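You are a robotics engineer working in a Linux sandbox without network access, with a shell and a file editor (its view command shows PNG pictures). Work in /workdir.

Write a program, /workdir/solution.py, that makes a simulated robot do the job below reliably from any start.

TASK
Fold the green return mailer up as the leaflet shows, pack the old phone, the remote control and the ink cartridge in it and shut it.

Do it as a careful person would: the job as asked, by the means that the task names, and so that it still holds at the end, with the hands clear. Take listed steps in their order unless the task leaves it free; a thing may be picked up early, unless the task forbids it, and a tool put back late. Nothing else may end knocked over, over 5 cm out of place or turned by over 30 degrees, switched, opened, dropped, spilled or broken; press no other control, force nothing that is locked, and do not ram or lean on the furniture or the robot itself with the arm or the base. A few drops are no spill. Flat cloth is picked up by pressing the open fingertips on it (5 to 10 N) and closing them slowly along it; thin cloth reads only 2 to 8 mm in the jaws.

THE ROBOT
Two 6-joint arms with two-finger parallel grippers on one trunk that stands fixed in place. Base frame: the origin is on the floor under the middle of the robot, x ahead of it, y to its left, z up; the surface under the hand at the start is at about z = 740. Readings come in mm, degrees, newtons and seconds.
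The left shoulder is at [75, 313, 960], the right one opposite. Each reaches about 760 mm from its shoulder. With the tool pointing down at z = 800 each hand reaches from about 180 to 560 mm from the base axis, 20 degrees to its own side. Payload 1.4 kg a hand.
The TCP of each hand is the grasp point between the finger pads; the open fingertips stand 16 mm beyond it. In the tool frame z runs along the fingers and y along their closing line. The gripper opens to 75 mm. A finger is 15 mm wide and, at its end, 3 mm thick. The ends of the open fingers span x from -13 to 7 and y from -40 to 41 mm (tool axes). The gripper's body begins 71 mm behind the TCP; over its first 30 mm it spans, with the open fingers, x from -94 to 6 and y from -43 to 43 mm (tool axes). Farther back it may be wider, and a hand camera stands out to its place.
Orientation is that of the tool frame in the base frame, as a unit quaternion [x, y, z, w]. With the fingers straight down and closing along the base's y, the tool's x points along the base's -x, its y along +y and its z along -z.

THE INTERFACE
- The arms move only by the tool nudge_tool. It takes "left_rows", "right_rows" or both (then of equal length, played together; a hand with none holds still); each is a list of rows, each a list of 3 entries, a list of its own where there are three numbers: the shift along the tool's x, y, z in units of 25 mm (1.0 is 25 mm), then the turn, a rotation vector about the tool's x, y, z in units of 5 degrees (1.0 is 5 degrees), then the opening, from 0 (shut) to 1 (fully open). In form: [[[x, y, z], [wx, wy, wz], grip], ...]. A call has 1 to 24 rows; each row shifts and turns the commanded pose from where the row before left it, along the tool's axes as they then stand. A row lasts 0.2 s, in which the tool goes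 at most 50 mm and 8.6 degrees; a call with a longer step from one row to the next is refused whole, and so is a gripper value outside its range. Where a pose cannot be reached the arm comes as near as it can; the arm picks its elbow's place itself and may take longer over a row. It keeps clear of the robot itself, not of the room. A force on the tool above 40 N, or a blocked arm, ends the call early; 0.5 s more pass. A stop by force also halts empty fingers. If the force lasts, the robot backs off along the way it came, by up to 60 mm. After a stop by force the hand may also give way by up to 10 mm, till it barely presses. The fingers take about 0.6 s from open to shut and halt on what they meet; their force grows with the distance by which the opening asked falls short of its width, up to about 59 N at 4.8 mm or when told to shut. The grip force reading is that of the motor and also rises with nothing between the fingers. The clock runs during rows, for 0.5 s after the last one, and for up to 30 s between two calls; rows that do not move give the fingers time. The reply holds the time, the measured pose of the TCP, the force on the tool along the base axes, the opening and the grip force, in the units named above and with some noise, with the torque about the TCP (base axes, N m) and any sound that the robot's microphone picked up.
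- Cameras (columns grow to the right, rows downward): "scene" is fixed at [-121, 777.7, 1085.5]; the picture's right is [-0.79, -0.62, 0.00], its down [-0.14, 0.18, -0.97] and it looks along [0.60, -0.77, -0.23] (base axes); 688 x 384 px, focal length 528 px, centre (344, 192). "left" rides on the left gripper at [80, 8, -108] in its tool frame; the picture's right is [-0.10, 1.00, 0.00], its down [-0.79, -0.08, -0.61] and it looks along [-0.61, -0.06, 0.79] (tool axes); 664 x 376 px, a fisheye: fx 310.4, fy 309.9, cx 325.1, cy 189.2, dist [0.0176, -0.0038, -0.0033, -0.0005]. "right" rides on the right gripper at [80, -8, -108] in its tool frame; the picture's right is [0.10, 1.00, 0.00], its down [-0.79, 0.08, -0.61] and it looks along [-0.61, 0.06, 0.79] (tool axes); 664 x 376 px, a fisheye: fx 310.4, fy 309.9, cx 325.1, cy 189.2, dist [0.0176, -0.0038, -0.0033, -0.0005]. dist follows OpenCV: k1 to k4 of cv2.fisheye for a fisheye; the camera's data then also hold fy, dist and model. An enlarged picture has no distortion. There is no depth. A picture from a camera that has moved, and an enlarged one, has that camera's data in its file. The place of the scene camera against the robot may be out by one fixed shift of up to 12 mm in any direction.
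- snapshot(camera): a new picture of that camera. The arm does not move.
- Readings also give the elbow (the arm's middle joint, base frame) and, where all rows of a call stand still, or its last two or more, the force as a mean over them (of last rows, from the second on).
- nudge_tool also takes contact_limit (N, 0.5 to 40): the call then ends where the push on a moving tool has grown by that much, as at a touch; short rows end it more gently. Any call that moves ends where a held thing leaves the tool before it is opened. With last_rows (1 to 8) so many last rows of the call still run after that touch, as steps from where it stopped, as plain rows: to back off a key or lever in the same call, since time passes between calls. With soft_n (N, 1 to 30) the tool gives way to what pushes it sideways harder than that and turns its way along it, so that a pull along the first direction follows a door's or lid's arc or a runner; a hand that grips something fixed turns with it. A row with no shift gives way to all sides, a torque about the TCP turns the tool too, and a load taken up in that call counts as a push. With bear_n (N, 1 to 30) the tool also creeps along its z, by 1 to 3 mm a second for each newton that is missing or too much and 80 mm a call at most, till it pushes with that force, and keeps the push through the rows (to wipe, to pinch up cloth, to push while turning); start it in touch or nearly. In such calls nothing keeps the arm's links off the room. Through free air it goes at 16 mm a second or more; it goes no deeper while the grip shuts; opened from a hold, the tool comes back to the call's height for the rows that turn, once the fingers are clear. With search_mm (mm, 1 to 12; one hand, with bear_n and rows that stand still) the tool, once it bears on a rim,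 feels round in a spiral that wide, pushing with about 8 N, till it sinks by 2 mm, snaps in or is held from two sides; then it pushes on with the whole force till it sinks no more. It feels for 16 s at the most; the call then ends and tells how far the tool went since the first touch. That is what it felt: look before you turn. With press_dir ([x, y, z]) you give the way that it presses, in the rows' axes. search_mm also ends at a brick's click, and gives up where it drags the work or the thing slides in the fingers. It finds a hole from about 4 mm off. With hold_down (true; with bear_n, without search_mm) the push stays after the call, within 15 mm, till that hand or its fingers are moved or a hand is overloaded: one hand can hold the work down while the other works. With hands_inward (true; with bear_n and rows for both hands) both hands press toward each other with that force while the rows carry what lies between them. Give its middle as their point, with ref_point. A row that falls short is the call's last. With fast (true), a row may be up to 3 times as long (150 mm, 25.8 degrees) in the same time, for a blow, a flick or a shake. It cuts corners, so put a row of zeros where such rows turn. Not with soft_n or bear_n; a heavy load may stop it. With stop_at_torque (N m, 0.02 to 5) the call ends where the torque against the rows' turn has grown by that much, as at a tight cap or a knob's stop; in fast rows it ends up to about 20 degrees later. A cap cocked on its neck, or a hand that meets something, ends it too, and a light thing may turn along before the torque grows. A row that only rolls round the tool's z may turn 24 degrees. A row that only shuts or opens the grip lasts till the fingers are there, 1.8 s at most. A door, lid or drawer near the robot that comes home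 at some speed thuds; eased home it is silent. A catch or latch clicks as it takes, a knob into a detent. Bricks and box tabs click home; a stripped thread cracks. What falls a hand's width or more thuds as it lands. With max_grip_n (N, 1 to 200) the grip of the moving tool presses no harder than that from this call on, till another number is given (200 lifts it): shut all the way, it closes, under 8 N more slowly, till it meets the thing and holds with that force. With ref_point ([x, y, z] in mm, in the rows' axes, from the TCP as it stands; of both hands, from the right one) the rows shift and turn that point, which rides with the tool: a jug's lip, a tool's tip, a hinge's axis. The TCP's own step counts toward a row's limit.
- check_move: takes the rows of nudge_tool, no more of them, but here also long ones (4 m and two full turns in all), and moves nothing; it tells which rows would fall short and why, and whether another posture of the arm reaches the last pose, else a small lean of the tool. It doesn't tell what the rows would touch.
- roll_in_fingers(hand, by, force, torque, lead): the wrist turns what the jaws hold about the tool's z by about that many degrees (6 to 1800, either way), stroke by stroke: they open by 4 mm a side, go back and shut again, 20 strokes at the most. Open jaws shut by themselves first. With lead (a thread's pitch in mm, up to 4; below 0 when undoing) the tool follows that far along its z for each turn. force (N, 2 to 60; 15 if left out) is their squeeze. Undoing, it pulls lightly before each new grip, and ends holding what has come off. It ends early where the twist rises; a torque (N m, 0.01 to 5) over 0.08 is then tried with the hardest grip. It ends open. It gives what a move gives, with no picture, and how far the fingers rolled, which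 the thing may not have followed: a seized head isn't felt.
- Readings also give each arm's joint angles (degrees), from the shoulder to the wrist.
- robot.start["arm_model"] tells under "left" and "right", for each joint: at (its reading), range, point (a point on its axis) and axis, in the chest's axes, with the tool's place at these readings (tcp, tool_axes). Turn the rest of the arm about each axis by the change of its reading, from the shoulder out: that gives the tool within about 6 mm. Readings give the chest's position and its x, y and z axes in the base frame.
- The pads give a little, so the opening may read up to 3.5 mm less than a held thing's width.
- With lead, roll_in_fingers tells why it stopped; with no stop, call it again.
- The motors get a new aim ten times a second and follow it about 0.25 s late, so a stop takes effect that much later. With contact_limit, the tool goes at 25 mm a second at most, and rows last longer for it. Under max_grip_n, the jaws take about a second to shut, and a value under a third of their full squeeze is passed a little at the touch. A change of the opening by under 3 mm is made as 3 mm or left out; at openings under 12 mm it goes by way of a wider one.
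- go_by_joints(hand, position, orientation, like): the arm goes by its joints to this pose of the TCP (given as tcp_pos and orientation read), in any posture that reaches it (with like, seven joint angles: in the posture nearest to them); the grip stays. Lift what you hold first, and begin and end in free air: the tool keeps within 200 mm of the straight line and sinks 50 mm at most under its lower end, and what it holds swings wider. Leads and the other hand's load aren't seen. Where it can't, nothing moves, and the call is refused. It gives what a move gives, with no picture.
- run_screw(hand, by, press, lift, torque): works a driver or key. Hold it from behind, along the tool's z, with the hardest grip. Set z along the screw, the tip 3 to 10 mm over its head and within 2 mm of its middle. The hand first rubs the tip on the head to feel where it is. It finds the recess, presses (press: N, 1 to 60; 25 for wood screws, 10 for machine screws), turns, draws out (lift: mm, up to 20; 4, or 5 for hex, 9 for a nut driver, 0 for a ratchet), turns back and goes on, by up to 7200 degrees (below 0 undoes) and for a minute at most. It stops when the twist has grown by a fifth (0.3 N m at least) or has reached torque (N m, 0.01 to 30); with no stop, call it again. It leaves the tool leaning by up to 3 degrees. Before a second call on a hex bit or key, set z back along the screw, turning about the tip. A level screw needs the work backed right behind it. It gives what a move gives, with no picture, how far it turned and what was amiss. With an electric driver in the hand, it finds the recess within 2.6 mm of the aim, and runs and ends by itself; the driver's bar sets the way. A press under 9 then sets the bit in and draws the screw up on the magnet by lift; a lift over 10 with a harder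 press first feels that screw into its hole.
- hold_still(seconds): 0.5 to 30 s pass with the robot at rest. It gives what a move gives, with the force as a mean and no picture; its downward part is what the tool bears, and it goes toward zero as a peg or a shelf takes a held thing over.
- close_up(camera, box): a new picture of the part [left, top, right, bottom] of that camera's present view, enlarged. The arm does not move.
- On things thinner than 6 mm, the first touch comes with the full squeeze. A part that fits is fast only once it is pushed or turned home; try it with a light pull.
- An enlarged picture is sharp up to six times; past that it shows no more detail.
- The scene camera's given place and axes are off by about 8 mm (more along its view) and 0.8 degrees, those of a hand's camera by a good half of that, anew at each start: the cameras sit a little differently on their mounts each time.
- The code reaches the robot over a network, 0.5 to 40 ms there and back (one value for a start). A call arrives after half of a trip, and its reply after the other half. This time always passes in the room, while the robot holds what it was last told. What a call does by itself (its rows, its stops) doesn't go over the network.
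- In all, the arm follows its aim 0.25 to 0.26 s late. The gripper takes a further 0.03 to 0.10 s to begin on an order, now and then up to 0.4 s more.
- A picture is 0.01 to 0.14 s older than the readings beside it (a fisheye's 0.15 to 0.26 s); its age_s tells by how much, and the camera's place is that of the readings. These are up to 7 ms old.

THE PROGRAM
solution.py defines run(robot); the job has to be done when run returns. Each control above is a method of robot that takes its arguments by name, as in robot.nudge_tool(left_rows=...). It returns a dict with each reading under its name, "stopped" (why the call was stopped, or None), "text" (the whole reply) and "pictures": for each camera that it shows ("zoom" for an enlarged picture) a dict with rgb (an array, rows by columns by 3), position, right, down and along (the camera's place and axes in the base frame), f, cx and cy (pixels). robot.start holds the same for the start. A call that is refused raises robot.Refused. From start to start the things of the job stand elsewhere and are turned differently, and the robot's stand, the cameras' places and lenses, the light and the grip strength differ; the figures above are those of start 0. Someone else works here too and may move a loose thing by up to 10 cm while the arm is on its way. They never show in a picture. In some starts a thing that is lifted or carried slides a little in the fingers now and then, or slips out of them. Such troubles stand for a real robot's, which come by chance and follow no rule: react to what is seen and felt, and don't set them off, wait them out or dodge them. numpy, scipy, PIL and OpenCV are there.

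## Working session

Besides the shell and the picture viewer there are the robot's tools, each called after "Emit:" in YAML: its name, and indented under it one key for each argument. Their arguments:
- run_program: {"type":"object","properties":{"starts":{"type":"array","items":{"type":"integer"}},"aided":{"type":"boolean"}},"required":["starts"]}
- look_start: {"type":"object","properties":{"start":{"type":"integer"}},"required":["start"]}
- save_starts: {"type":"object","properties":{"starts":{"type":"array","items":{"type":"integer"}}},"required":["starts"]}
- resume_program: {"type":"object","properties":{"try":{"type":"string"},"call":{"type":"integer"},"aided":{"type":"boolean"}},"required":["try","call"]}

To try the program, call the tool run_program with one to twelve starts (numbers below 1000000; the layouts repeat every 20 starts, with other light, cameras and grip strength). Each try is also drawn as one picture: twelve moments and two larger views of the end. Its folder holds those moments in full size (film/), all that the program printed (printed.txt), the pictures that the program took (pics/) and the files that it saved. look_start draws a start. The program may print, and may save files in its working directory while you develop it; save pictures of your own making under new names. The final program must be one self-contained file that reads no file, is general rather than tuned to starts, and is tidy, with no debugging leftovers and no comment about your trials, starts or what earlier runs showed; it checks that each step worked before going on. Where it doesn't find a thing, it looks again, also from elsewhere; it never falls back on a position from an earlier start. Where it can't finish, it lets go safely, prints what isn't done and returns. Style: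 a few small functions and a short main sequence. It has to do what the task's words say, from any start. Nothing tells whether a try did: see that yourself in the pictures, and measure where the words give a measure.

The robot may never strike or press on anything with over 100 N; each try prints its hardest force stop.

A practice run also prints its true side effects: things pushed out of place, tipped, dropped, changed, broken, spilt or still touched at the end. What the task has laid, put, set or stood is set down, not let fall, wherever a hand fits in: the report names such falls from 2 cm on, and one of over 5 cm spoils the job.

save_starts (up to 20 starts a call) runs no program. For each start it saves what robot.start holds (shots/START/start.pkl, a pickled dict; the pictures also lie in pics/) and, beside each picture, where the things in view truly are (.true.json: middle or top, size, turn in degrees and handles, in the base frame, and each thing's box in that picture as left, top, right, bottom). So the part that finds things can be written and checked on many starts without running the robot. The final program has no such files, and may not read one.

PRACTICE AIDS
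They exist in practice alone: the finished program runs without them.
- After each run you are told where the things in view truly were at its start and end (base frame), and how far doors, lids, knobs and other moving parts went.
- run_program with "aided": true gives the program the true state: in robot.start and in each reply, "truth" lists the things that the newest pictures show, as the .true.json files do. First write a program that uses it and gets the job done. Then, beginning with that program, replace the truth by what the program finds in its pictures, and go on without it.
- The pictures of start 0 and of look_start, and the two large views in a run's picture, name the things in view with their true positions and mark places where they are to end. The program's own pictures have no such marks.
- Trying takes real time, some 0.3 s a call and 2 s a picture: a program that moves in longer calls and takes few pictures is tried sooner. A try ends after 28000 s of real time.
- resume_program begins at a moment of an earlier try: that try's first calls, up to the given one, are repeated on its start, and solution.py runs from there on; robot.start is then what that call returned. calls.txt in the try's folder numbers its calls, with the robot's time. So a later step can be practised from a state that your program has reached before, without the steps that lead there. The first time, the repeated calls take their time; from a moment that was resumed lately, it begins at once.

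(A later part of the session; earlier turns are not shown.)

Emit:
run_program:
  starts: [260,261,262,263,265,266,267,269,272,273,277,278]

```text
start 260: the program ran to its end; ended at 1411 s after 1469 calls; force stops 0; side effects: none; picture: runs/117_start260/film.png
truly, at the start (base frame, mm): green return mailer middle [399.0, 29.0, 741.0], turned -89.0 degrees; old phone middle [619.0, -201.0, 748.0], turned 136.0 degrees; green return mailer inside top [403.0, 29.0, 743.0], turned -89.0 degrees; remote control middle [452.0, 342.0, 748.0], turned -117.0 degrees; ink cartridge middle [598.0, 289.0, 748.0], turned -86.0 degrees; green return mailer right front ear middle [310.0, -93.0, 741.0], turned to -0.0 degrees (shut 90.0, open 0.0); green return mailer front wall middle [306.0, 27.0, 741.0], turned to -0.0 degrees (shut 90.0, open 0.0); green return mailer right outer wall middle [402.0, -106.0, 741.0], turned to -0.0 degrees (shut 90.0, open 0.0); green return mailer left inner wall middle [394.0, 243.0, 741.0], turned to 0.0 degrees (shut 90.0, open 0.0); green return mailer left wall top middle [395.0, 204.0, 741.0], turned to 0.0 degrees (shut 90.0, open 0.0); green return mailer left front ear middle [305.0, 147.0, 741.0], turned to -0.0 degrees (shut 90.0, open 0.0); green return mailer right wall top middle [403.0, -146.0, 741.0], turned to 0.0 degrees (shut 90.0, open 0.0); green return mailer left outer wall middle [396.0, 164.0, 741.0], turned to -0.0 degrees (shut 90.0, open 0.0); green return mailer right inner wall middle [404.0, -185.0, 741.0], turned to 0.0 degrees (shut 90.0, open 0.0); green return mailer right back ear middle [493.0, -89.0, 741.0], turned to 0.0 degrees (shut 90.0, open 0.0); green return mailer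 left back ear middle [488.0, 151.0, 741.0], turned to 0.0 degrees (shut 90.0, open 0.0)
truly, at the end (base frame, mm): green return mailer left wall top middle [349.0, 63.0, 814.0], turned to 90.9 degrees (shut 90.0, open 0.0); green return mailer right wall top middle [359.0, -127.0, 814.0], turned to 92.6 degrees (shut 90.0, open 0.0); green return mailer left outer wall middle [348.0, 67.0, 778.0], turned to 89.6 degrees (shut 90.0, open 0.0); green return mailer left lid wing middle [351.0, 54.0, 785.0], turned to 92.7 degrees (shut 90.0, open 0.0); green return mailer left inner wall middle [349.0, 59.0, 778.0], turned to 88.5 degrees (shut 90.0, open 0.0); green return mailer right outer wall middle [359.0, -130.0, 778.0], turned to 89.6 degrees (shut 90.0, open 0.0); green return mailer right lid wing middle [360.0, -118.0, 785.0], turned to 92.2 degrees (shut 90.0, open 0.0); green return mailer right inner wall middle [358.0, -123.0, 778.0], turned to 86.8 degrees (shut 90.0, open 0.0); green return mailer lid middle [354.0, -32.0, 812.0], turned to 91.4 degrees (shut 90.0, open 0.0); green return mailer front wall middle [297.0, -35.0, 778.0], turned to 89.3 degrees (shut 90.0, open 0.0)
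truly, parts that move: green return mailer right front ear turns from 90 (shut) to 0 (open) degrees: -0 at the start, -4.2 to 150.1 on the way, 89.5 at the end; green return mailer front wall turns from 90 (shut) to 0 (open) degrees: -0 at the start, -0 to 136.9 on the way, 89.3 at the end; green return mailer right outer wall turns from 90 (shut) to 0 (open) degrees: -0 at the start, -0.1 to 90.4 on the way, 89.6 at the end; green return mailer left inner wall turns from 90 (shut) to 0 (open) degrees: 0 at the start, 0 to 134.2 on the way, 88.5 at the end; green return mailer left wall top turns from 90 (shut) to 0 (open) degrees: 0 at the start, -0.5 to 94.2 on the way, 90.9 at the end; green return mailer left front ear turns from 90 (shut) to 0 (open) degrees: -0 at the start, -4.2 to 151.1 on the way, 89.5 at the end; green return mailer right wall top turns from 90 (shut) to 0 (open) degrees: 0 at the start, -0.7 to 94.2 on the way, 92.6 at the end; green return mailer left outer wall turns from 90 (shut) to 0 (open) degrees: -0 at the start, -0.1 to 90.4 on the way, 89.6 at the end
The mailer is folded, packed and shut.

start 261: the program ran to its end; ended at 1465 s after 1496 calls; force stops 0; side effects: none; picture: runs/117_start261/film.png
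truly, at the start (base frame, mm): green return mailer middle [392.0, 81.0, 741.0], turned -103.0 degrees; old phone middle [602.0, -239.0, 748.0], turned -180.0 degrees; green return mailer inside top [396.0, 80.0, 743.0], turned -103.0 degrees; remote control middle [671.0, 296.0, 748.0], turned -8.0 degrees; ink cartridge middle [573.0, 279.0, 748.0], turned -143.0 degrees; green return mailer right front ear middle [276.0, -16.0, 741.0], turned to -0.0 degrees (shut 90.0, open 0.0); green return mailer right wall top middle [353.0, -90.0, 741.0], turned to 0.0 degrees (shut 90.0, open 0.0); green return mailer right outer wall middle [362.0, -51.0, 741.0], turned to -0.0 degrees (shut 90.0, open 0.0); green return mailer right inner wall middle [345.0, -128.0, 741.0], turned to 0.0 degrees (shut 90.0, open 0.0); green return mailer left front ear middle [329.0, 218.0, 741.0], turned to -0.0 degrees (shut 90.0, open 0.0); green return mailer left wall top middle [430.0, 251.0, 741.0], turned to 0.0 degrees (shut 90.0, open 0.0); green return mailer left outer wall middle [422.0, 212.0, 741.0], turned to -0.0 degrees (shut 90.0, open 0.0); green return mailer left inner wall middle [439.0, 289.0, 741.0], turned to 0.0 degrees (shut 90.0, open 0.0); green return mailer front wall middle [301.0, 101.0, 741.0], turned to -0.0 degrees (shut 90.0, open 0.0); green return mailer right back ear middle [455.0, -57.0, 741.0], turned to 0.0 degrees (shut 90.0, open 0.0); green return mailer left back ear middle [508.0, 178.0, 741.0], turned to 0.0 degrees (shut 90.0, open 0.0)
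truly, at the end (base frame, mm): green return mailer left wall top middle [356.0, 57.0, 814.0], turned to 91.7 degrees (shut 90.0, open 0.0); green return mailer right wall top middle [368.0, -133.0, 814.0], turned to 92.8 degrees (shut 90.0, open 0.0); green return mailer left outer wall middle [356.0, 60.0, 778.0], turned to 89.6 degrees (shut 90.0, open 0.0); green return mailer left inner wall middle [356.0, 53.0, 778.0], turned to 87.8 degrees (shut 90.0, open 0.0); green return mailer right outer wall middle [368.0, -136.0, 778.0], turned to 89.6 degrees (shut 90.0, open 0.0); green return mailer right lid wing middle [369.0, -123.0, 785.0], turned to 93.1 degrees (shut 90.0, open 0.0); green return mailer right inner wall middle [368.0, -129.0, 778.0], turned to 86.7 degrees (shut 90.0, open 0.0); green return mailer lid middle [362.0, -38.0, 812.0], turned to 91.4 degrees (shut 90.0, open 0.0); green return mailer front wall middle [305.0, -41.0, 778.0], turned to 89.3 degrees (shut 90.0, open 0.0); green return mailer back wall middle [418.0, -34.0, 778.0], turned to 91.0 degrees (shut 90.0, open 0.0)
truly, parts that move: green return mailer right front ear turns from 90 (shut) to 0 (open) degrees: -0 at the start, -6.7 to 149.7 on the way, 89.5 at the end; green return mailer right wall top turns from 90 (shut) to 0 (open) degrees: 0 at the start, -0.5 to 94.2 on the way, 92.8 at the end; green return mailer right outer wall turns from 90 (shut) to 0 (open) degrees: -0 at the start, -0.1 to 90.4 on the way, 89.6 at the end; green return mailer right inner wall turns from 90 (shut) to 0 (open) degrees: 0 at the start, -0.1 to 139.5 on the way, 86.7 at the end; green return mailer left front ear turns from 90 (shut) to 0 (open) degrees: -0 at the start, -6.7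 to 150.3 on the way, 89.5 at the end; green return mailer left wall top turns from 90 (shut) to 0 (open) degrees: 0 at the start, -0.5 to 94.9 on the way, 91.7 at the end; green return mailer left outer wall turns from 90 (shut) to 0 (open) degrees: -0 at the start, -0.2 to 90.4 on the way, 89.6 at the end; green return mailer left inner wall turns from 90 (shut) to 0 (open) degrees: 0 at the start, -0.1 to 135.6 on the way, 87.8 at the end
packing the ink cartridge: the ink cartridge is not under the finger
The mailer is folded, packed and shut.

start 262: the program ran to its end; ended at 1411 s after 1485 calls; force stops 0; side effects: none; picture: runs/117_start262/film.png
truly, at the start (base frame, mm): green return mailer middle [355.0, -13.0, 741.0], turned -114.0 degrees; old phone middle [601.0, -368.0, 748.0], turned -53.0 degrees; green return mailer inside top [359.0, -15.0, 743.0], turned -114.0 degrees; remote control middle [576.0, 179.0, 748.0], turned -107.0 degrees; ink cartridge middle [332.0, 256.0, 748.0], turned 120.0 degrees; green return mailer left front ear middle [320.0, 133.0, 741.0], turned to -0.0 degrees (shut 90.0, open 0.0); green return mailer left outer wall middle [409.0, 110.0, 741.0], turned to -0.0 degrees (shut 90.0, open 0.0); green return mailer left wall top middle [425.0, 147.0, 741.0], turned to 0.0 degrees (shut 90.0, open 0.0); green return mailer front wall middle [270.0, 24.0, 741.0], turned to -0.0 degrees (shut 90.0, open 0.0); green return mailer right front ear middle [223.0, -87.0, 741.0], turned to -0.0 degrees (shut 90.0, open 0.0); green return mailer right outer wall middle [301.0, -137.0, 741.0], turned to -0.0 degrees (shut 90.0, open 0.0); green return mailer left inner wall middle [441.0, 183.0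, 741.0], turned to 0.0 degrees (shut 90.0, open 0.0); green return mailer right wall top middle [285.0, -174.0, 741.0], turned to 0.0 degrees (shut 90.0, open 0.0); green return mailer right inner wall middle [269.0, -209.0, 741.0], turned to 0.0 degrees (shut 90.0, open 0.0); green return mailer right back ear middle [391.0, -160.0, 741.0], turned to 0.0 degrees (shut 90.0, open 0.0); green return mailer left back ear middle [487.0, 60.0, 741.0], turned to 0.0 degrees (shut 90.0, open 0.0)
truly, at the end (base frame, mm): green return mailer left wall top middle [359.0, 64.0, 814.0], turned to 92.7 degrees (shut 90.0, open 0.0); green return mailer right wall top middle [373.0, -126.0, 814.0], turned to 90.7 degrees (shut 90.0, open 0.0); green return mailer left outer wall middle [358.0, 67.0, 778.0], turned to 89.6 degrees (shut 90.0, open 0.0); green return mailer right outer wall middle [373.0, -129.0, 778.0], turned to 89.6 degrees (shut 90.0, open 0.0); green return mailer right lid wing middle [374.0, -117.0, 785.0], turned to 90.6 degrees (shut 90.0, open 0.0); green return mailer left inner wall middle [359.0, 60.0, 778.0], turned to 86.8 degrees (shut 90.0, open 0.0); green return mailer right inner wall middle [373.0, -122.0, 778.0], turned to 88.7 degrees (shut 90.0, open 0.0); green return mailer lid middle [366.0, -31.0, 812.0], turned to 91.4 degrees (shut 90.0, open 0.0); green return mailer front wall middle [309.0, -35.0, 778.0], turned to 89.3 degrees (shut 90.0, open 0.0); bottle cap middle [528.0, 472.0, 734.0], turned -94.0 degrees
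truly, parts that move: green return mailer left front ear turns from 90 (shut) to 0 (open) degrees: -0 at the start, -6.2 to 150.5 on the way, 89.5 at the end; green return mailer left outer wall turns from 90 (shut) to 0 (open) degrees: -0 at the start, -0.1 to 90.4 on the way, 89.6 at the end; green return mailer left wall top turns from 90 (shut) to 0 (open) degrees: 0 at the start, -0.5 to 94.8 on the way, 92.7 at the end; green return mailer front wall turns from 90 (shut) to 0 (open) degrees: -0 at the start, -0 to 138.1 on the way, 89.3 at the end; green return mailer right front ear turns from 90 (shut) to 0 (open) degrees: -0 at the start, -6.2 to 150.2 on the way, 89.5 at the end; green return mailer right outer wall turns from 90 (shut) to 0 (open) degrees: -0 at the start, -0.1 to 90.4 on the way, 89.6 at the end; green return mailer left inner wall turns from 90 (shut) to 0 (open) degrees: 0 at the start, 0 to 138.1 on the way, 86.8 at the end; green return mailer right wall top turns from 90 (shut) to 0 (open) degrees: 0 at the start, -0.6 to 94.2 on the way, 90.7 at the end
The mailer is folded, packed and shut.

start 263: the program ran to its end; ended at 1413 s after 1483 calls; force stops 0; side effects: none; picture: runs/117_start263/film.png
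truly, at the start (base frame, mm): green return mailer middle [330.0, 10.0, 741.0], turned -81.0 degrees; old phone middle [653.0, -357.0, 748.0], turned -98.0 degrees; green return mailer inside top [334.0, 10.0, 743.0], turned -81.0 degrees; remote control middle [652.0, 151.0, 748.0], turned -155.0 degrees; ink cartridge middle [517.0, 244.0, 748.0], turned 69.0 degrees; green return mailer right outer wall middle [351.0, -123.0, 741.0], turned to -0.0 degrees (shut 90.0, open 0.0); green return mailer right front ear middle [259.0, -124.0, 741.0], turned to -0.0 degrees (shut 90.0, open 0.0); green return mailer right wall top middle [358.0, -163.0, 741.0], turned to 0.0 degrees (shut 90.0, open 0.0); green return mailer right inner wall middle [364.0, -201.0, 741.0], turned to 0.0 degrees (shut 90.0, open 0.0); green return mailer right back ear middle [439.0, -94.0, 741.0], turned to 0.0 degrees (shut 90.0, open 0.0); green return mailer front wall middle [238.0, -5.0, 741.0], turned to -0.0 degrees (shut 90.0, open 0.0); green return mailer back wall middle [422.0, 25.0, 741.0], turned to -0.0 degrees (shut 90.0, open 0.0); green return mailer right lid wing middle [530.0, -73.0, 741.0], turned to 0.0 degrees (shut 90.0, open 0.0); green return mailer left front ear middle [220.0, 114.0, 741.0], turned to -0.0 degrees (shut 90.0, open 0.0); green return mailer lid middle [512.0, 40.0, 741.0], turned to -0.0 degrees (shut 90.0, open 0.0); bottle cap middle [578.0, 472.0, 734.0], turned -94.0 degrees
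truly, at the end (base frame, mm): green return mailer left wall top middle [359.0, 62.0, 814.0], turned to 90.9 degrees (shut 90.0, open 0.0); green return mailer right wall top middle [374.0, -127.0, 814.0], turned to 92.8 degrees (shut 90.0, open 0.0); green return mailer left outer wall middle [359.0, 66.0, 778.0], turned to 89.6 degrees (shut 90.0, open 0.0); green return mailer right outer wall middle [375.0, -131.0, 778.0], turned to 89.6 degrees (shut 90.0, open 0.0); green return mailer left lid wing middle [362.0, 54.0, 785.0], turned to 91.3 degrees (shut 90.0, open 0.0); green return mailer left inner wall middle [360.0, 59.0, 778.0], turned to 88.6 degrees (shut 90.0, open 0.0); green return mailer right lid wing middle [375.0, -116.0, 785.0], turned to 95.5 degrees (shut 90.0, open 0.0); green return mailer right inner wall middle [374.0, -124.0, 778.0], turned to 86.6 degrees (shut 90.0, open 0.0); green return mailer lid middle [367.0, -32.0, 812.0], turned to 91.4 degrees (shut 90.0, open 0.0); green return mailer front wall middle [310.0, -37.0, 778.0], turned to 89.3 degrees (shut 90.0, open 0.0); bottle cap middle [578.0, 472.0, 734.0], turned -94.0 degrees
truly, parts that move: green return mailer right outer wall turns from 90 (shut) to 0 (open) degrees: -0 at the start, -0.2 to 90.4 on the way, 89.6 at the end; green return mailer right front ear turns from 90 (shut) to 0 (open) degrees: -0 at the start, -6.5 to 150.7 on the way, 89.5 at the end; green return mailer right wall top turns from 90 (shut) to 0 (open) degrees: 0 at the start, -0.5 to 94.9 on the way, 92.8 at the end; green return mailer right inner wall turns from 90 (shut) to 0 (open) degrees: 0 at the start, -0.1 to 139.8 on the way, 86.6 at the end; green return mailer right back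 ear turns from 90 (shut) to 0 (open) degrees: 0 at the start, 0 to 152.7 on the way, 89.5 at the end; green return mailer front wall turns from 90 (shut) to 0 (open) degrees: -0 at the start, -0 to 138.3 on the way, 89.3 at the end; green return mailer back wall turns from 90 (shut) to 0 (open) degrees: -0 at the start, -0.1 to 91.1 on the way, 91 at the end; green return mailer right lid wing turns from 90 (shut) to 0 (open) degrees: 0 at the start, 0 to 160 on the way, 95.5 at the end
The mailer is folded, packed and shut.

start 265: the program ran to its end; ended at 1357 s after 1420 calls; force stops 0; side effects: none; picture: runs/117_start265/film.png
truly, at the start (base frame, mm): green return mailer middle [303.0, 58.0, 741.0], turned -92.0 degrees; old phone middle [527.0, -242.0, 748.0], turned -64.0 degrees; green return mailer inside top [307.0, 57.0, 743.0], turned -92.0 degrees; remote control middle [517.0, 308.0, 748.0], turned -3.0 degrees; ink cartridge middle [599.0, 212.0, 748.0], turned -90.0 degrees; green return mailer right outer wall middle [298.0, -77.0, 741.0], turned to -0.0 degrees (shut 90.0, open 0.0); green return mailer right wall top middle [297.0, -117.0, 741.0], turned to 0.0 degrees (shut 90.0, open 0.0); green return mailer right front ear middle [207.0, -59.0, 741.0], turned to -0.0 degrees (shut 90.0, open 0.0); green return mailer right inner wall middle [295.0, -156.0, 741.0], turned to 0.0 degrees (shut 90.0, open 0.0); green return mailer right back ear middle [390.0, -66.0, 741.0], turned to 0.0 degrees (shut 90.0, open 0.0); green return mailer front wall middle [211.0, 61.0, 741.0], turned to -0.0 degrees (shut 90.0, open 0.0); green return mailer left outer wall middle [308.0, 192.0, 741.0], turned to -0.0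 degrees (shut 90.0, open 0.0); green return mailer left wall top middle [310.0, 232.0, 741.0], turned to 0.0 degrees (shut 90.0, open 0.0); green return mailer left front ear middle [216.0, 181.0, 741.0], turned to -0.0 degrees (shut 90.0, open 0.0); green return mailer left inner wall middle [311.0, 271.0, 741.0], turned to 0.0 degrees (shut 90.0, open 0.0); green return mailer back wall middle [397.0, 54.0, 741.0], turned to -0.0 degrees (shut 90.0, open 0.0)
truly, at the end (base frame, mm): green return mailer left wall top middle [363.0, 68.0, 815.0], turned to 86.4 degrees (shut 90.0, open 0.0); green return mailer right wall top middle [373.0, -122.0, 815.0], turned to 88.7 degrees (shut 90.0, open 0.0); green return mailer left outer wall middle [363.0, 72.0, 778.0], turned to 89.6 degrees (shut 90.0, open 0.0); green return mailer left lid wing middle [366.0, 59.0, 785.0], turned to 92.4 degrees (shut 90.0, open 0.0); green return mailer left inner wall middle [363.0, 65.0, 779.0], turned to 93.0 degrees (shut 90.0, open 0.0); green return mailer right outer wall middle [373.0, -125.0, 778.0], turned to 89.6 degrees (shut 90.0, open 0.0); green return mailer right inner wall middle [372.0, -118.0, 779.0], turned to 90.7 degrees (shut 90.0, open 0.0); green return mailer lid middle [368.0, -27.0, 812.0], turned to 91.4 degrees (shut 90.0, open 0.0); green return mailer front wall middle [311.0, -30.0, 778.0], turned to 89.3 degrees (shut 90.0, open 0.0)
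truly, parts that move: green return mailer right outer wall turns from 90 (shut) to 0 (open) degrees: -0 at the start, -0.1 to 90.4 on the way, 89.6 at the end; green return mailer right wall top turns from 90 (shut) to 0 (open) degrees: 0 at the start, -0.5 to 90.7 on the way, 88.7 at the end; green return mailer right front ear turns from 90 (shut) to 0 (open) degrees: -0 at the start, -6.4 to 150.4 on the way, 89.5 at the end; green return mailer right inner wall turns from 90 (shut) to 0 (open) degrees: 0 at the start, -0.1 to 139.2 on the way, 90.7 at the end; green return mailer right back ear turns from 90 (shut) to 0 (open) degrees: 0 at the start, -0.1 to 155.4 on the way, 89.5 at the end; green return mailer front wall turns from 90 (shut) to 0 (open) degrees: -0 at the start, -0 to 138.2 on the way, 89.3 at the end; green return mailer left outer wall turns from 90 (shut) to 0 (open) degrees: -0 at the start, -0.1 to 90.3 on the way, 89.6 at the end; green return mailer left wall top turns from 90 (shut) to 0 (open) degrees: 0 at the start, -0.5 to 90.1 on the way, 86.4 at the end
rolling the left side: a move was cut short: ["row 1 (row 1: the arm can't take that pose from this posture; short by 0.0 mm and 4.0 degrees)"]
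rolling the right side: a move was cut short: ["row 1 (row 1: the arm can't take that pose from this posture; short by 0.0 mm and 4.0 degrees)"]
building the right side: a move was cut short: ["row 1 (row 1: the arm can't take that pose from this posture; short by 0.0 mm and 5.0 degrees)"]
The mailer is folded, packed and shut.

start 266: the program ran to its end; ended at 1427 s after 1458 calls; force stops 1, the hardest at 40 N; side effects: none; picture: runs/117_start266/film.png
truly, at the start (base frame, mm): green return mailer middle [313.0, 6.0, 741.0], turned -61.0 degrees; old phone middle [629.0, -238.0, 748.0], turned 159.0 degrees; green return mailer inside top [317.0, 8.0, 743.0], turned -61.0 degrees; remote control middle [650.0, 249.0, 748.0], turned -158.0 degrees; ink cartridge middle [526.0, 288.0, 748.0], turned -43.0 degrees; green return mailer right outer wall middle [378.0, -113.0, 741.0], turned to -0.0 degrees (shut 90.0, open 0.0); green return mailer right front ear middle [291.0, -144.0, 741.0], turned to -0.0 degrees (shut 90.0, open 0.0); green return mailer left lid wing middle [420.0, 194.0, 741.0], turned to 0.0 degrees (shut 90.0, open 0.0); green return mailer right wall top middle [397.0, -148.0, 741.0], turned to 0.0 degrees (shut 90.0, open 0.0); green return mailer left back ear middle [336.0, 155.0, 741.0], turned to 0.0 degrees (shut 90.0, open 0.0); green return mailer front wall middle [232.0, -39.0, 741.0], turned to -0.0 degrees (shut 90.0, open 0.0); green return mailer right back ear middle [451.0, -56.0, 741.0], turned to 0.0 degrees (shut 90.0, open 0.0); green return mailer right inner wall middle [416.0, -182.0, 741.0], turned to 0.0 degrees (shut 90.0, open 0.0); green return mailer back wall middle [395.0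, 50.0, 741.0], turned to -0.0 degrees (shut 90.0, open 0.0); green return mailer left wall top middle [229.0, 159.0, 741.0], turned to 0.0 degrees (shut 90.0, open 0.0); green return mailer left inner wall middle [210.0, 193.0, 741.0], turned to 0.0 degrees (shut 90.0, open 0.0)
truly, at the end (base frame, mm): green return mailer left wall top middle [365.0, 72.0, 814.0], turned to 91.2 degrees (shut 90.0, open 0.0); green return mailer right wall top middle [374.0, -118.0, 814.0], turned to 93.1 degrees (shut 90.0, open 0.0); green return mailer left outer wall middle [365.0, 76.0, 778.0], turned to 89.6 degrees (shut 90.0, open 0.0); green return mailer right outer wall middle [374.0, -121.0, 778.0], turned to 89.6 degrees (shut 90.0, open 0.0); green return mailer left inner wall middle [366.0, 69.0, 778.0], turned to 88.2 degrees (shut 90.0, open 0.0); green return mailer right lid wing middle [375.0, -109.0, 785.0], turned to 91.9 degrees (shut 90.0, open 0.0); green return mailer right inner wall middle [374.0, -114.0, 778.0], turned to 86.4 degrees (shut 90.0, open 0.0); green return mailer lid middle [370.0, -23.0, 812.0], turned to 91.4 degrees (shut 90.0, open 0.0); green return mailer front wall middle [313.0, -25.0, 778.0], turned to 89.3 degrees (shut 90.0, open 0.0)
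truly, parts that move: green return mailer right outer wall turns from 90 (shut) to 0 (open) degrees: -0 at the start, -0.1 to 90.4 on the way, 89.6 at the end; green return mailer right front ear turns from 90 (shut) to 0 (open) degrees: -0 at the start, -7.7 to 150.1 on the way, 89.5 at the end; green return mailer left lid wing turns from 90 (shut) to 0 (open) degrees: 0 at the start, 0 to 154.2 on the way, 91.9 at the end; green return mailer right wall top turns from 90 (shut) to 0 (open) degrees: 0 at the start, -0.5 to 94.8 on the way, 93.1 at the end; green return mailer left back ear turns from 90 (shut) to 0 (open) degrees: 0 at the start, 0 to 155.3 on the way, 89.5 at the end; green return mailer front wall turns from 90 (shut) to 0 (open) degrees: -0 at the start, -0 to 138.9 on the way, 89.3 at the end; green return mailer right back ear turns from 90 (shut) to 0 (open) degrees: 0 at the start, 0 to 153.2 on the way, 89.5 at the end; green return mailer right inner wall turns from 90 (shut) to 0 (open) degrees: 0 at the start, -0.1 to 139.2 on the way, 86.4 at the end
The mailer is folded, packed and shut.

start 267: the program ran to its end; ended at 1431 s after 1530 calls; force stops 1, the hardest at 40 N; side effects: none; picture: runs/117_start267/film.png
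truly, at the start (base frame, mm): green return mailer middle [264.0, 58.0, 741.0], turned -95.0 degrees; old phone middle [537.0, -281.0, 748.0], turned 79.0 degrees; green return mailer inside top [268.0, 57.0, 743.0], turned -95.0 degrees; remote control middle [474.0, 246.0, 748.0], turned -80.0 degrees; ink cartridge middle [591.0, 260.0, 748.0], turned -15.0 degrees; green return mailer right outer wall middle [252.0, -77.0, 741.0], turned to -0.0 degrees (shut 90.0, open 0.0); green return mailer right wall top middle [248.0, -116.0, 741.0], turned to 0.0 degrees (shut 90.0, open 0.0); green return mailer right back ear middle [345.0, -70.0, 741.0], turned to 0.0 degrees (shut 90.0, open 0.0); green return mailer right front ear middle [162.0, -54.0, 741.0], turned to -0.0 degrees (shut 90.0, open 0.0); green return mailer right inner wall middle [245.0, -155.0, 741.0], turned to 0.0 degrees (shut 90.0, open 0.0); green return mailer back wall middle [357.0, 49.0, 741.0], turned to -0.0 degrees (shut 90.0, open 0.0); green return mailer front wall middle [172.0, 66.0, 741.0], turned to -0.0 degrees (shut 90.0, open 0.0); green return mailer right lid wing middle [437.0, -73.0, 741.0], turned to 0.0 degrees (shut 90.0, open 0.0); green return mailer lid middle [448.0, 41.0, 741.0], turned to -0.0 degrees (shut 90.0, open 0.0); bottle cap middle [528.0, 597.0, 734.0], turned -4.0 degrees; bottle cap middle [528.0, 472.0, 734.0], turned -94.0 degrees
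truly, at the end (base frame, mm): green return mailer left wall top middle [345.0, 57.0, 814.0], turned to 92.0 degrees (shut 90.0, open 0.0); green return mailer right wall top middle [354.0, -133.0, 814.0], turned to 91.2 degrees (shut 90.0, open 0.0); green return mailer left outer wall middle [345.0, 61.0, 778.0], turned to 89.6 degrees (shut 90.0, open 0.0); green return mailer right outer wall middle [354.0, -136.0, 778.0], turned to 89.6 degrees (shut 90.0, open 0.0); green return mailer left lid wing middle [347.0, 48.0, 785.0], turned to 92.3 degrees (shut 90.0, open 0.0); green return mailer left inner wall middle [345.0, 53.0, 778.0], turned to 87.4 degrees (shut 90.0, open 0.0); green return mailer right lid wing middle [355.0, -123.0, 785.0], turned to 92.7 degrees (shut 90.0, open 0.0); green return mailer right inner wall middle [353.0, -129.0, 778.0], turned to 88.2 degrees (shut 90.0, open 0.0); green return mailer lid middle [350.0, -38.0, 812.0], turned to 91.4 degrees (shut 90.0, open 0.0); green return mailer front wall middle [292.0, -40.0, 778.0], turned to 89.3 degrees (shut 90.0, open 0.0); bottle cap middle [528.0, 472.0, 734.0], turned -94.0 degrees
truly, parts that move: green return mailer right outer wall turns from 90 (shut) to 0 (open) degrees: -0 at the start, -0.2 to 90.4 on the way, 89.6 at the end; green return mailer right wall top turns from 90 (shut) to 0 (open) degrees: 0 at the start, -0.6 to 94.2 on the way, 91.2 at the end; green return mailer right back ear turns from 90 (shut) to 0 (open) degrees: 0 at the start, -0.1 to 154.5 on the way, 89.5 at the end; green return mailer right front ear turns from 90 (shut) to 0 (open) degrees: -0 at the start, -3.5 to 150.5 on the way, 89.5 at the end; green return mailer right inner wall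 turns from 90 (shut) to 0 (open) degrees: 0 at the start, -0.1 to 133.1 on the way, 88.2 at the end; green return mailer back wall turns from 90 (shut) to 0 (open) degrees: -0 at the start, -0.1 to 91.1 on the way, 91 at the end; green return mailer front wall turns from 90 (shut) to 0 (open) degrees: -0 at the start, -0 to 136.4 on the way, 89.3 at the end; green return mailer right lid wing turns from 90 (shut) to 0 (open) degrees: 0 at the start, 0 to 155.2 on the way, 92.7 at the end
folding the right back ear: a move was cut short: stopped in row 3 (right hand): the force on the tool passed its limit at 40 N (the readings are from after the stop); the commanded pose is now the measured one
folding the right back ear: the flap did not come up
The mailer is folded, packed and shut.

start 269: the program ran to its end; ended at 1831 s after 1865 calls; force stops 1, the hardest at 40 N; side effects: none; picture: runs/117_start269/film.png
truly, at the start (base frame, mm): green return mailer middle [310.0, 79.0, 741.0], turned -105.0 degrees; old phone middle [497.0, -174.0, 748.0], turned 57.0 degrees; green return mailer inside top [314.0, 78.0, 743.0], turned -105.0 degrees; remote control middle [530.0, 267.0, 748.0], turned -145.0 degrees; ink cartridge middle [656.0, 276.0, 748.0], turned -36.0 degrees; green return mailer left inner wall middle [367.0, 285.0, 741.0], turned to 0.0 degrees (shut 90.0, open 0.0); green return mailer left wall top middle [357.0, 247.0, 741.0], turned to 0.0 degrees (shut 90.0, open 0.0); green return mailer right wall top middle [264.0, -90.0, 741.0], turned to 0.0 degrees (shut 90.0, open 0.0); green return mailer right back ear middle [367.0, -62.0, 741.0], turned to 0.0 degrees (shut 90.0, open 0.0); green return mailer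 right outer wall middle [274.0, -52.0, 741.0], turned to -0.0 degrees (shut 90.0, open 0.0); green return mailer right inner wall middle [253.0, -128.0, 741.0], turned to 0.0 degrees (shut 90.0, open 0.0); green return mailer left outer wall middle [346.0, 209.0, 741.0], turned to -0.0 degrees (shut 90.0, open 0.0); green return mailer left front ear middle [254.0, 219.0, 741.0], turned to -0.0 degrees (shut 90.0, open 0.0); green return mailer right lid wing middle [457.0, -81.0, 741.0], turned to 0.0 degrees (shut 90.0, open 0.0); green return mailer left back ear middle [431.0, 170.0, 741.0], turned to 0.0 degrees (shut 90.0, open 0.0); green return mailer right front ear middle [190.0, -13.0, 741.0], turned to -0.0 degrees (shut 90.0, open 0.0)
truly, at the end (base frame, mm): green return mailer left wall top middle [354.0, 61.0, 815.0], turned to 90.3 degrees (shut 90.0, open 0.0); green return mailer right wall top middle [371.0, -129.0, 814.0], turned to 92.7 degrees (shut 90.0, open 0.0); green return mailer left outer wall middle [354.0, 64.0, 778.0], turned to 89.6 degrees (shut 90.0, open 0.0); green return mailer left lid wing middle [357.0, 51.0, 785.0], turned to 93.8 degrees (shut 90.0, open 0.0); green return mailer left inner wall middle [355.0, 57.0, 779.0], turned to 89.2 degrees (shut 90.0, open 0.0); green return mailer right outer wall middle [371.0, -132.0, 778.0], turned to 89.6 degrees (shut 90.0, open 0.0); green return mailer right lid wing middle [372.0, -119.0, 785.0], turned to 93.8 degrees (shut 90.0, open 0.0); green return mailer right inner wall middle [370.0, -125.0, 778.0], turned to 86.7 degrees (shut 90.0, open 0.0); green return mailer lid middle [363.0, -34.0, 812.0], turned to 91.4 degrees (shut 90.0, open 0.0); green return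 mailer front wall middle [306.0, -39.0, 778.0], turned to 89.3 degrees (shut 90.0, open 0.0)
truly, parts that move: green return mailer left inner wall turns from 90 (shut) to 0 (open) degrees: 0 at the start, 0 to 136.4 on the way, 89.2 at the end; green return mailer left wall top turns from 90 (shut) to 0 (open) degrees: 0 at the start, -0.6 to 92.7 on the way, 90.3 at the end; green return mailer right wall top turns from 90 (shut) to 0 (open) degrees: 0 at the start, -0.6 to 94.3 on the way, 92.7 at the end; green return mailer right back ear turns from 90 (shut) to 0 (open) degrees: 0 at the start, -0.1 to 154.4 on the way, 89.5 at the end; green return mailer right outer wall turns from 90 (shut) to 0 (open) degrees: -0 at the start, -0.1 to 90.4 on the way, 89.6 at the end; green return mailer right inner wall turns from 90 (shut) to 0 (open) degrees: 0 at the start, -0.1 to 138.6 on the way, 86.7 at the end; green return mailer left outer wall turns from 90 (shut) to 0 (open) degrees: -0 at the start, -0.1 to 90.3 on the way, 89.6 at the end; green return mailer left front ear turns from 90 (shut) to 0 (open) degrees: -0 at the start, -8.7 to 150.5 on the way, 89.5 at the end
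rolling the left side: a move was cut short: ["row 1 (row 1: the arm can't take that pose from this posture; short by 0.0 mm and 4.0 degrees)"]
rolling the left side: the tabs did not click
rolling the left side: the tabs did not click
building the left side: rolling the left side
rolling the left side: the tabs did not click
The mailer is folded, packed and shut.

start 272: the program ran to its end; ended at 402 s after 562 calls; force stops 0; side effects: none; picture: runs/117_start272/film.png
truly, at the start (base frame, mm): green return mailer middle [249.0, 7.0, 741.0], turned -91.0 degrees; old phone middle [491.0, -282.0, 748.0], turned 36.0 degrees; green return mailer inside top [253.0, 7.0, 743.0], turned -91.0 degrees; remote control middle [571.0, 182.0, 748.0], turned -111.0 degrees; ink cartridge middle [495.0, 278.0, 748.0], turned 58.0 degrees; green return mailer right back ear middle [338.0, -114.0, 741.0], turned to 0.0 degrees (shut 90.0, open 0.0); green return mailer right outer wall middle [246.0, -128.0, 741.0], turned to -0.0 degrees (shut 90.0, open 0.0); green return mailer right wall top middle [245.0, -167.0, 741.0], turned to 0.0 degrees (shut 90.0, open 0.0); green return mailer right inner wall middle [245.0, -207.0, 741.0], turned to 0.0 degrees (shut 90.0, open 0.0); green return mailer right lid wing middle [430.0, -110.0, 741.0], turned to 0.0 degrees (shut 90.0, open 0.0); green return mailer back wall middle [342.0, 6.0, 741.0], turned to -0.0 degrees (shut 90.0, open 0.0); green return mailer right front ear middle [155.0, -111.0, 741.0], turned to -0.0 degrees (shut 90.0, open 0.0); green return mailer lid middle [433.0, 4.0, 741.0], turned to -0.0 degrees (shut 90.0, open 0.0); green return mailer front wall middle [156.0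, 9.0, 741.0], turned to -0.0 degrees (shut 90.0, open 0.0); green return mailer tuck flap middle [521.0, 3.0, 741.0], turned to -0.0 degrees (shut 90.0, open 0.0); green return mailer left back ear middle [342.0, 126.0, 741.0], turned to 0.0 degrees (shut 90.0, open 0.0)
truly, at the end (base frame, mm): green return mailer middle [343.0, 40.0, 742.0], turned -121.0 degrees; old phone middle [484.0, -294.0, 748.0], turned 49.0 degrees; green return mailer inside top [346.0, 38.0, 743.0], turned -121.0 degrees; remote control middle [571.0, 182.0, 748.0], turned -111.0 degrees; ink cartridge middle [495.0, 278.0, 748.0], turned 58.0 degrees; green return mailer left front ear middle [326.0, 190.0, 742.0], turned to 0.0 degrees (shut 90.0, open 0.0); green return mailer right inner wall middle [233.0, -144.0, 742.0], turned to -0.0 degrees (shut 90.0, open 0.0); green return mailer right back ear middle [360.0, -110.0, 742.0], turned to 0.0 degrees (shut 90.0, open 0.0); green return mailer right wall top middle [253.0, -110.0, 742.0], turned to 0.3 degrees (shut 90.0, open 0.0); green return mailer left inner wall middle [452.0, 224.0, 742.0], turned to 0.1 degrees (shut 90.0, open 0.0); green return mailer right lid wing middle [442.0, -152.0, 742.0], turned to 0.1 degrees (shut 90.0, open 0.0); green return mailer left wall top middle [432.0, 190.0, 742.0], turned to 1.1 degrees (shut 90.0, open 0.0); green return mailer right outer wall middle [274.0, -76.0, 742.0], turned to -0.0 degrees (shut 90.0, open 0.0); green return mailer left outer wall middle [412.0, 156.0, 742.0], turned to -0.0 degrees (shut 90.0, open 0.0); green return mailer front wall middle [263.0, 88.0, 742.0], turned to 0.0 degrees (shut 90.0, open 0.0); green return mailer right front ear middle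 [202.0, -16.0, 742.0], turned to 0.0 degrees (shut 90.0, open 0.0)
truly, parts that move: green return mailer right back ear turns from 90 (shut) to 0 (open) degrees: 0 at the start, 0 to 0.1 on the way, 0 at the end; green return mailer right outer wall turns from 90 (shut) to 0 (open) degrees: -0 at the start, -0 to -0 on the way, -0 at the end; green return mailer right wall top turns from 90 (shut) to 0 (open) degrees: 0 at the start, 0 to 0.4 on the way, 0.3 at the end; green return mailer right inner wall turns from 90 (shut) to 0 (open) degrees: 0 at the start, 0 to 0 on the way, -0 at the end; green return mailer right lid wing turns from 90 (shut) to 0 (open) degrees: 0 at the start, 0 to 0.1 on the way, 0.1 at the end; green return mailer back wall turns from 90 (shut) to 0 (open) degrees: -0 at the start, -0 to 0.1 on the way, -0 at the end; green return mailer right front ear turns from 90 (shut) to 0 (open) degrees: -0 at the start, -0 to -0 on the way, 0 at the end; green return mailer lid turns from 90 (shut) to 0 (open) degrees: -0 at the start, -0 to -0 on the way, 0 at the end
folding the front wall: a move was cut short: [('right', '10', 'row 10: the arm would meet the other arm; short by 10.0 mm and 0.0 degrees; another posture of the arm reaches the last pose)')]
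folding the front wall: a move was cut short: ['row 10 (row 10: the arm would meet the other arm; short by 22.0 mm and 1.0 degrees)']
folding the front wall: a move was cut short: [('right', '10, 11, 12', 'row 10: the arm would meet the other arm; short by 21.0 mm and 1.0 degrees; no clear posture reaches the last pose from here; it does with the tool turned by [13.0, -8.0, 1.0] degrees about the base axes)')]
folding the front wall: a move was cut short: [('right', '9, 10, 11', 'row 9: the arm would meet the other arm; short by 27.0 mm and 1.0 degrees; no clear posture reaches the last pose from here; it does with the tool turned by [13.0, -8.0, 1.0] degrees about the base axes)')]
folding the front wall: a move was cut short: [('right', '8, 9, 10, 11', 'row 8: the arm would meet the other arm; short by 8.0 mm and 1.0 degrees; no clear posture reaches the last pose from here; it does with the tool turned by [13.0, -8.0, 1.0] degrees about the base axes)')]
folding the front wall: a move was cut short: [('right', '8, 9, 10, 11', 'row 8: the arm would meet the other arm; short by 9.0 mm and 1.0 degrees; no clear posture reaches the last pose from here; it does with the tool turned by [29.0, 7.0, 1.0] degrees about the base axes)')]
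folding the front wall: a move was cut short: [('right', '8, 9, 10, 11', 'row 8: the arm would meet the other arm; short by 10.0 mm and 1.0 degrees; no clear posture reaches the last pose from here; it does with the tool turned by [29.0, 7.0, 1.0] degrees about the base axes)')]
folding the front wall: a move was cut short: [('right', '8, 9, 10, 11', 'row 8: the arm would meet the other arm; short by 12.0 mm and 1.0 degrees; no clear posture reaches the last pose from here; it does with the tool turned by [29.0, 7.0, 1.0] degrees about the base axes)')]
Stopped at: folding the front wall. Not done: creasing its flaps, building the tray, packing the three things, shutting the mailer.

start 273: the program ran to its end; ended at 1436 s after 1509 calls; force stops 0; side effects: none; picture: runs/117_start273/film.png
truly, at the start (base frame, mm): green return mailer middle [357.0, -55.0, 741.0], turned -72.0 degrees; old phone middle [597.0, -285.0, 748.0], turned -162.0 degrees; green return mailer inside top [361.0, -54.0, 743.0], turned -72.0 degrees; remote control middle [613.0, 179.0, 748.0], turned 102.0 degrees; ink cartridge middle [744.0, 264.0, 748.0], turned 149.0 degrees; green return mailer right front ear middle [308.0, -198.0, 741.0], turned to -0.0 degrees (shut 90.0, open 0.0); green return mailer front wall middle [269.0, -85.0, 741.0], turned to -0.0 degrees (shut 90.0, open 0.0); green return mailer right outer wall middle [400.0, -183.0, 741.0], turned to -0.0 degrees (shut 90.0, open 0.0); green return mailer right wall top middle [412.0, -221.0, 741.0], turned to 0.0 degrees (shut 90.0, open 0.0); green return mailer right inner wall middle [425.0, -259.0, 741.0], turned to 0.0 degrees (shut 90.0, open 0.0); green return mailer right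 back ear middle [482.0, -140.0, 741.0], turned to 0.0 degrees (shut 90.0, open 0.0); green return mailer left front ear middle [232.0, 30.0, 741.0], turned to -0.0 degrees (shut 90.0, open 0.0); green return mailer back wall middle [446.0, -26.0, 741.0], turned to -0.0 degrees (shut 90.0, open 0.0); green return mailer left outer wall middle [315.0, 73.0, 741.0], turned to -0.0 degrees (shut 90.0, open 0.0); green return mailer left wall top middle [302.0, 111.0, 741.0], turned to 0.0 degrees (shut 90.0, open 0.0); green return mailer left back ear middle [406.0, 88.0, 741.0], turned to 0.0 degrees (shut 90.0, open 0.0)
truly, at the end (base frame, mm): green return mailer left wall top middle [349.0, 65.0, 814.0], turned to 90.9 degrees (shut 90.0, open 0.0); green return mailer right wall top middle [363.0, -125.0, 814.0], turned to 92.5 degrees (shut 90.0, open 0.0); green return mailer left outer wall middle [349.0, 68.0, 778.0], turned to 89.6 degrees (shut 90.0, open 0.0); green return mailer left lid wing middle [352.0, 55.0, 785.0], turned to 95.1 degrees (shut 90.0, open 0.0); green return mailer left inner wall middle [350.0, 61.0, 778.0], turned to 88.5 degrees (shut 90.0, open 0.0); green return mailer right outer wall middle [363.0, -128.0, 778.0], turned to 89.6 degrees (shut 90.0, open 0.0); green return mailer right inner wall middle [363.0, -121.0, 778.0], turned to 87.0 degrees (shut 90.0, open 0.0); green return mailer lid middle [357.0, -30.0, 812.0], turned to 91.4 degrees (shut 90.0, open 0.0); green return mailer front wall middle [299.0, -34.0, 778.0], turned to 89.4 degrees (shut 90.0, open 0.0)
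truly, parts that move: green return mailer right front ear turns from 90 (shut) to 0 (open) degrees: -0 at the start, -3.6 to 150.6 on the way, 89.5 at the end; green return mailer front wall turns from 90 (shut) to 0 (open) degrees: -0 at the start, -0 to 136.5 on the way, 89.4 at the end; green return mailer right outer wall turns from 90 (shut) to 0 (open) degrees: -0 at the start, -0.2 to 90.4 on the way, 89.6 at the end; green return mailer right wall top turns from 90 (shut) to 0 (open) degrees: 0 at the start, -0.5 to 94.5 on the way, 92.5 at the end; green return mailer right inner wall turns from 90 (shut) to 0 (open) degrees: 0 at the start, -0.1 to 141.1 on the way, 87 at the end; green return mailer right back ear turns from 90 (shut) to 0 (open) degrees: 0 at the start, 0 to 151.9 on the way, 89.5 at the end; green return mailer left front ear turns from 90 (shut) to 0 (open) degrees: -0 at the start, -3.6 to 150.3 on the way, 89.5 at the end; green return mailer back wall turns from 90 (shut) to 0 (open) degrees: -0 at the start, -0.1 to 91.1 on the way, 91 at the end
The mailer is folded, packed and shut.

start 277: the program ran to its end; ended at 1389 s after 1456 calls; force stops 0; side effects: none; picture: runs/117_start277/film.png
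truly, at the start (base frame, mm): green return mailer middle [305.0, 78.0, 741.0], turned -102.0 degrees; old phone middle [526.0, -250.0, 748.0], turned 83.0 degrees; green return mailer inside top [309.0, 77.0, 743.0], turned -102.0 degrees; remote control middle [490.0, 285.0, 748.0], turned 169.0 degrees; ink cartridge middle [583.0, 250.0, 748.0], turned 71.0 degrees; green return mailer right outer wall middle [276.0, -54.0, 741.0], turned to -0.0 degrees (shut 90.0, open 0.0); green return mailer right wall top middle [267.0, -92.0, 741.0], turned to 0.0 degrees (shut 90.0, open 0.0); green return mailer right front ear middle [190.0, -19.0, 741.0], turned to -0.0 degrees (shut 90.0, open 0.0); green return mailer right inner wall middle [259.0, -131.0, 741.0], turned to 0.0 degrees (shut 90.0, open 0.0); green return mailer right back ear middle [369.0, -59.0, 741.0], turned to 0.0 degrees (shut 90.0, open 0.0); green return mailer left wall top middle [343.0, 249.0, 741.0], turned to 0.0 degrees (shut 90.0, open 0.0); green return mailer left outer wall middle [334.0, 210.0, 741.0], turned to -0.0 degrees (shut 90.0, open 0.0); green return mailer left inner wall middle [351.0, 287.0, 741.0], turned to 0.0 degrees (shut 90.0, open 0.0); green return mailer front wall middle [215.0, 98.0, 741.0], turned to -0.0 degrees (shut 90.0, open 0.0); green return mailer left front ear middle [242.0, 215.0, 741.0], turned to -0.0 degrees (shut 90.0, open 0.0); green return mailer back wall middle [396.0, 58.0, 741.0], turned to -0.0 degrees (shut 90.0, open 0.0)
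truly, at the end (base frame, mm): green return mailer right wall top middle [363.0, -135.0, 814.0], turned to 92.6 degrees (shut 90.0, open 0.0); green return mailer left wall top middle [354.0, 55.0, 814.0], turned to 91.3 degrees (shut 90.0, open 0.0); green return mailer right outer wall middle [363.0, -138.0, 778.0], turned to 89.6 degrees (shut 90.0, open 0.0); green return mailer left outer wall middle [354.0, 58.0, 778.0], turned to 89.6 degrees (shut 90.0, open 0.0); green return mailer right lid wing middle [365.0, -126.0, 785.0], turned to 91.1 degrees (shut 90.0, open 0.0); green return mailer left lid wing middle [356.0, 46.0, 785.0], turned to 92.8 degrees (shut 90.0, open 0.0); green return mailer right inner wall middle [363.0, -131.0, 778.0], turned to 86.8 degrees (shut 90.0, open 0.0); green return mailer left inner wall middle [354.0, 51.0, 778.0], turned to 88.1 degrees (shut 90.0, open 0.0); green return mailer lid middle [359.0, -40.0, 812.0], turned to 91.4 degrees (shut 90.0, open 0.0); green return mailer front wall middle [302.0, -43.0, 778.0], turned to 89.3 degrees (shut 90.0, open 0.0)
truly, parts that move: green return mailer right outer wall turns from 90 (shut) to 0 (open) degrees: -0 at the start, -0.1 to 90.4 on the way, 89.6 at the end; green return mailer right wall top turns from 90 (shut) to 0 (open) degrees: 0 at the start, -0.6 to 94.7 on the way, 92.6 at the end; green return mailer right front ear turns from 90 (shut) to 0 (open) degrees: -0 at the start, -6.4 to 150.1 on the way, 89.5 at the end; green return mailer right inner wall turns from 90 (shut) to 0 (open) degrees: 0 at the start, -0.1 to 139.5 on the way, 86.8 at the end; green return mailer right back ear turns from 90 (shut) to 0 (open) degrees: 0 at the start, 0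 to 154.2 on the way, 89.5 at the end; green return mailer left wall top turns from 90 (shut) to 0 (open) degrees: 0 at the start, -0.5 to 94.9 on the way, 91.3 at the end; green return mailer left outer wall turns from 90 (shut) to 0 (open) degrees: -0 at the start, -0.1 to 90.4 on the way, 89.6 at the end; green return mailer left inner wall turns from 90 (shut) to 0 (open) degrees: 0 at the start, 0 to 135.6 on the way, 88.1 at the end
The mailer is folded, packed and shut.

start 278: the program ran to its end; ended at 1412 s after 1466 calls; force stops 0; side effects: none; picture: runs/117_start278/film.png
truly, at the start (base frame, mm): green return mailer middle [267.0, 46.0, 741.0], turned -107.0 degrees; old phone middle [564.0, -188.0, 748.0], turned 130.0 degrees; green return mailer inside top [271.0, 45.0, 743.0], turned -107.0 degrees; remote control middle [485.0, 232.0, 748.0], turned 145.0 degrees; ink cartridge middle [597.0, 147.0, 748.0], turned -93.0 degrees; green return mailer right back ear middle [320.0, -95.0, 741.0], turned to 0.0 degrees (shut 90.0, open 0.0); green return mailer right lid wing middle [411.0, -116.0, 741.0], turned to 0.0 degrees (shut 90.0, open 0.0); green return mailer right outer wall middle [228.0, -83.0, 741.0], turned to -0.0 degrees (shut 90.0, open 0.0); green return mailer back wall middle [356.0, 20.0, 741.0], turned to -0.0 degrees (shut 90.0, open 0.0); green return mailer right wall top middle [217.0, -121.0, 741.0], turned to 0.0 degrees (shut 90.0, open 0.0); green return mailer lid middle [444.0, -6.0, 741.0], turned to -0.0 degrees (shut 90.0, open 0.0); green return mailer right inner wall middle [206.0, -159.0, 741.0], turned to 0.0 degrees (shut 90.0, open 0.0); green return mailer left outer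 wall middle [305.0, 176.0, 741.0], turned to -0.0 degrees (shut 90.0, open 0.0); green return mailer left wall top middle [317.0, 214.0, 741.0], turned to 0.0 degrees (shut 90.0, open 0.0); green return mailer left front ear middle [213.0, 188.0, 741.0], turned to -0.0 degrees (shut 90.0, open 0.0); green return mailer left inner wall middle [328.0, 251.0, 741.0], turned to 0.0 degrees (shut 90.0, open 0.0)
truly, at the end (base frame, mm): green return mailer left wall top middle [353.0, 62.0, 814.0], turned to 92.1 degrees (shut 90.0, open 0.0); green return mailer right wall top middle [371.0, -127.0, 814.0], turned to 91.5 degrees (shut 90.0, open 0.0); green return mailer left outer wall middle [353.0, 66.0, 778.0], turned to 89.6 degrees (shut 90.0, open 0.0); green return mailer right outer wall middle [371.0, -130.0, 778.0], turned to 89.6 degrees (shut 90.0, open 0.0); green return mailer left lid wing middle [356.0, 53.0, 785.0], turned to 92.3 degrees (shut 90.0, open 0.0); green return mailer left inner wall middle [354.0, 59.0, 778.0], turned to 87.4 degrees (shut 90.0, open 0.0); green return mailer right lid wing middle [372.0, -118.0, 785.0], turned to 91.2 degrees (shut 90.0, open 0.0); green return mailer right inner wall middle [371.0, -123.0, 778.0], turned to 87.9 degrees (shut 90.0, open 0.0); green return mailer lid middle [362.0, -32.0, 812.0], turned to 91.4 degrees (shut 90.0, open 0.0); green return mailer front wall middle [305.0, -38.0, 778.0], turned to 89.3 degrees (shut 90.0, open 0.0); bottle cap middle [528.0, 522.0, 734.0], turned -94.0 degrees
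truly, parts that move: green return mailer right back ear turns from 90 (shut) to 0 (open) degrees: 0 at the start, -0.1 to 150.5 on the way, 89.5 at the end; green return mailer right lid wing turns from 90 (shut) to 0 (open) degrees: 0 at the start, 0 to 152.9 on the way, 91.2 at the end; green return mailer right outer wall turns from 90 (shut) to 0 (open) degrees: -0 at the start, -0.2 to 90.3 on the way, 89.6 at the end; green return mailer back wall turns from 90 (shut) to 0 (open) degrees: -0 at the start, -0.1 to 91.1 on the way, 91 at the end; green return mailer right wall top turns from 90 (shut) to 0 (open) degrees: 0 at the start, -0.6 to 94.9 on the way, 91.5 at the end; green return mailer lid turns from 90 (shut) to 0 (open) degrees: -0 at the start, -23.3 to 91.4 on the way, 91.4 at the end; green return mailer right inner wall turns from 90 (shut) to 0 (open) degrees: 0 at the start, 0 to 135.1 on the way, 87.9 at the end; green return mailer left outer wall turns from 90 (shut) to 0 (open) degrees: -0 at the start, -0.1 to 90.3 on the way, 89.6 at the end
The mailer is folded, packed and shut.
```

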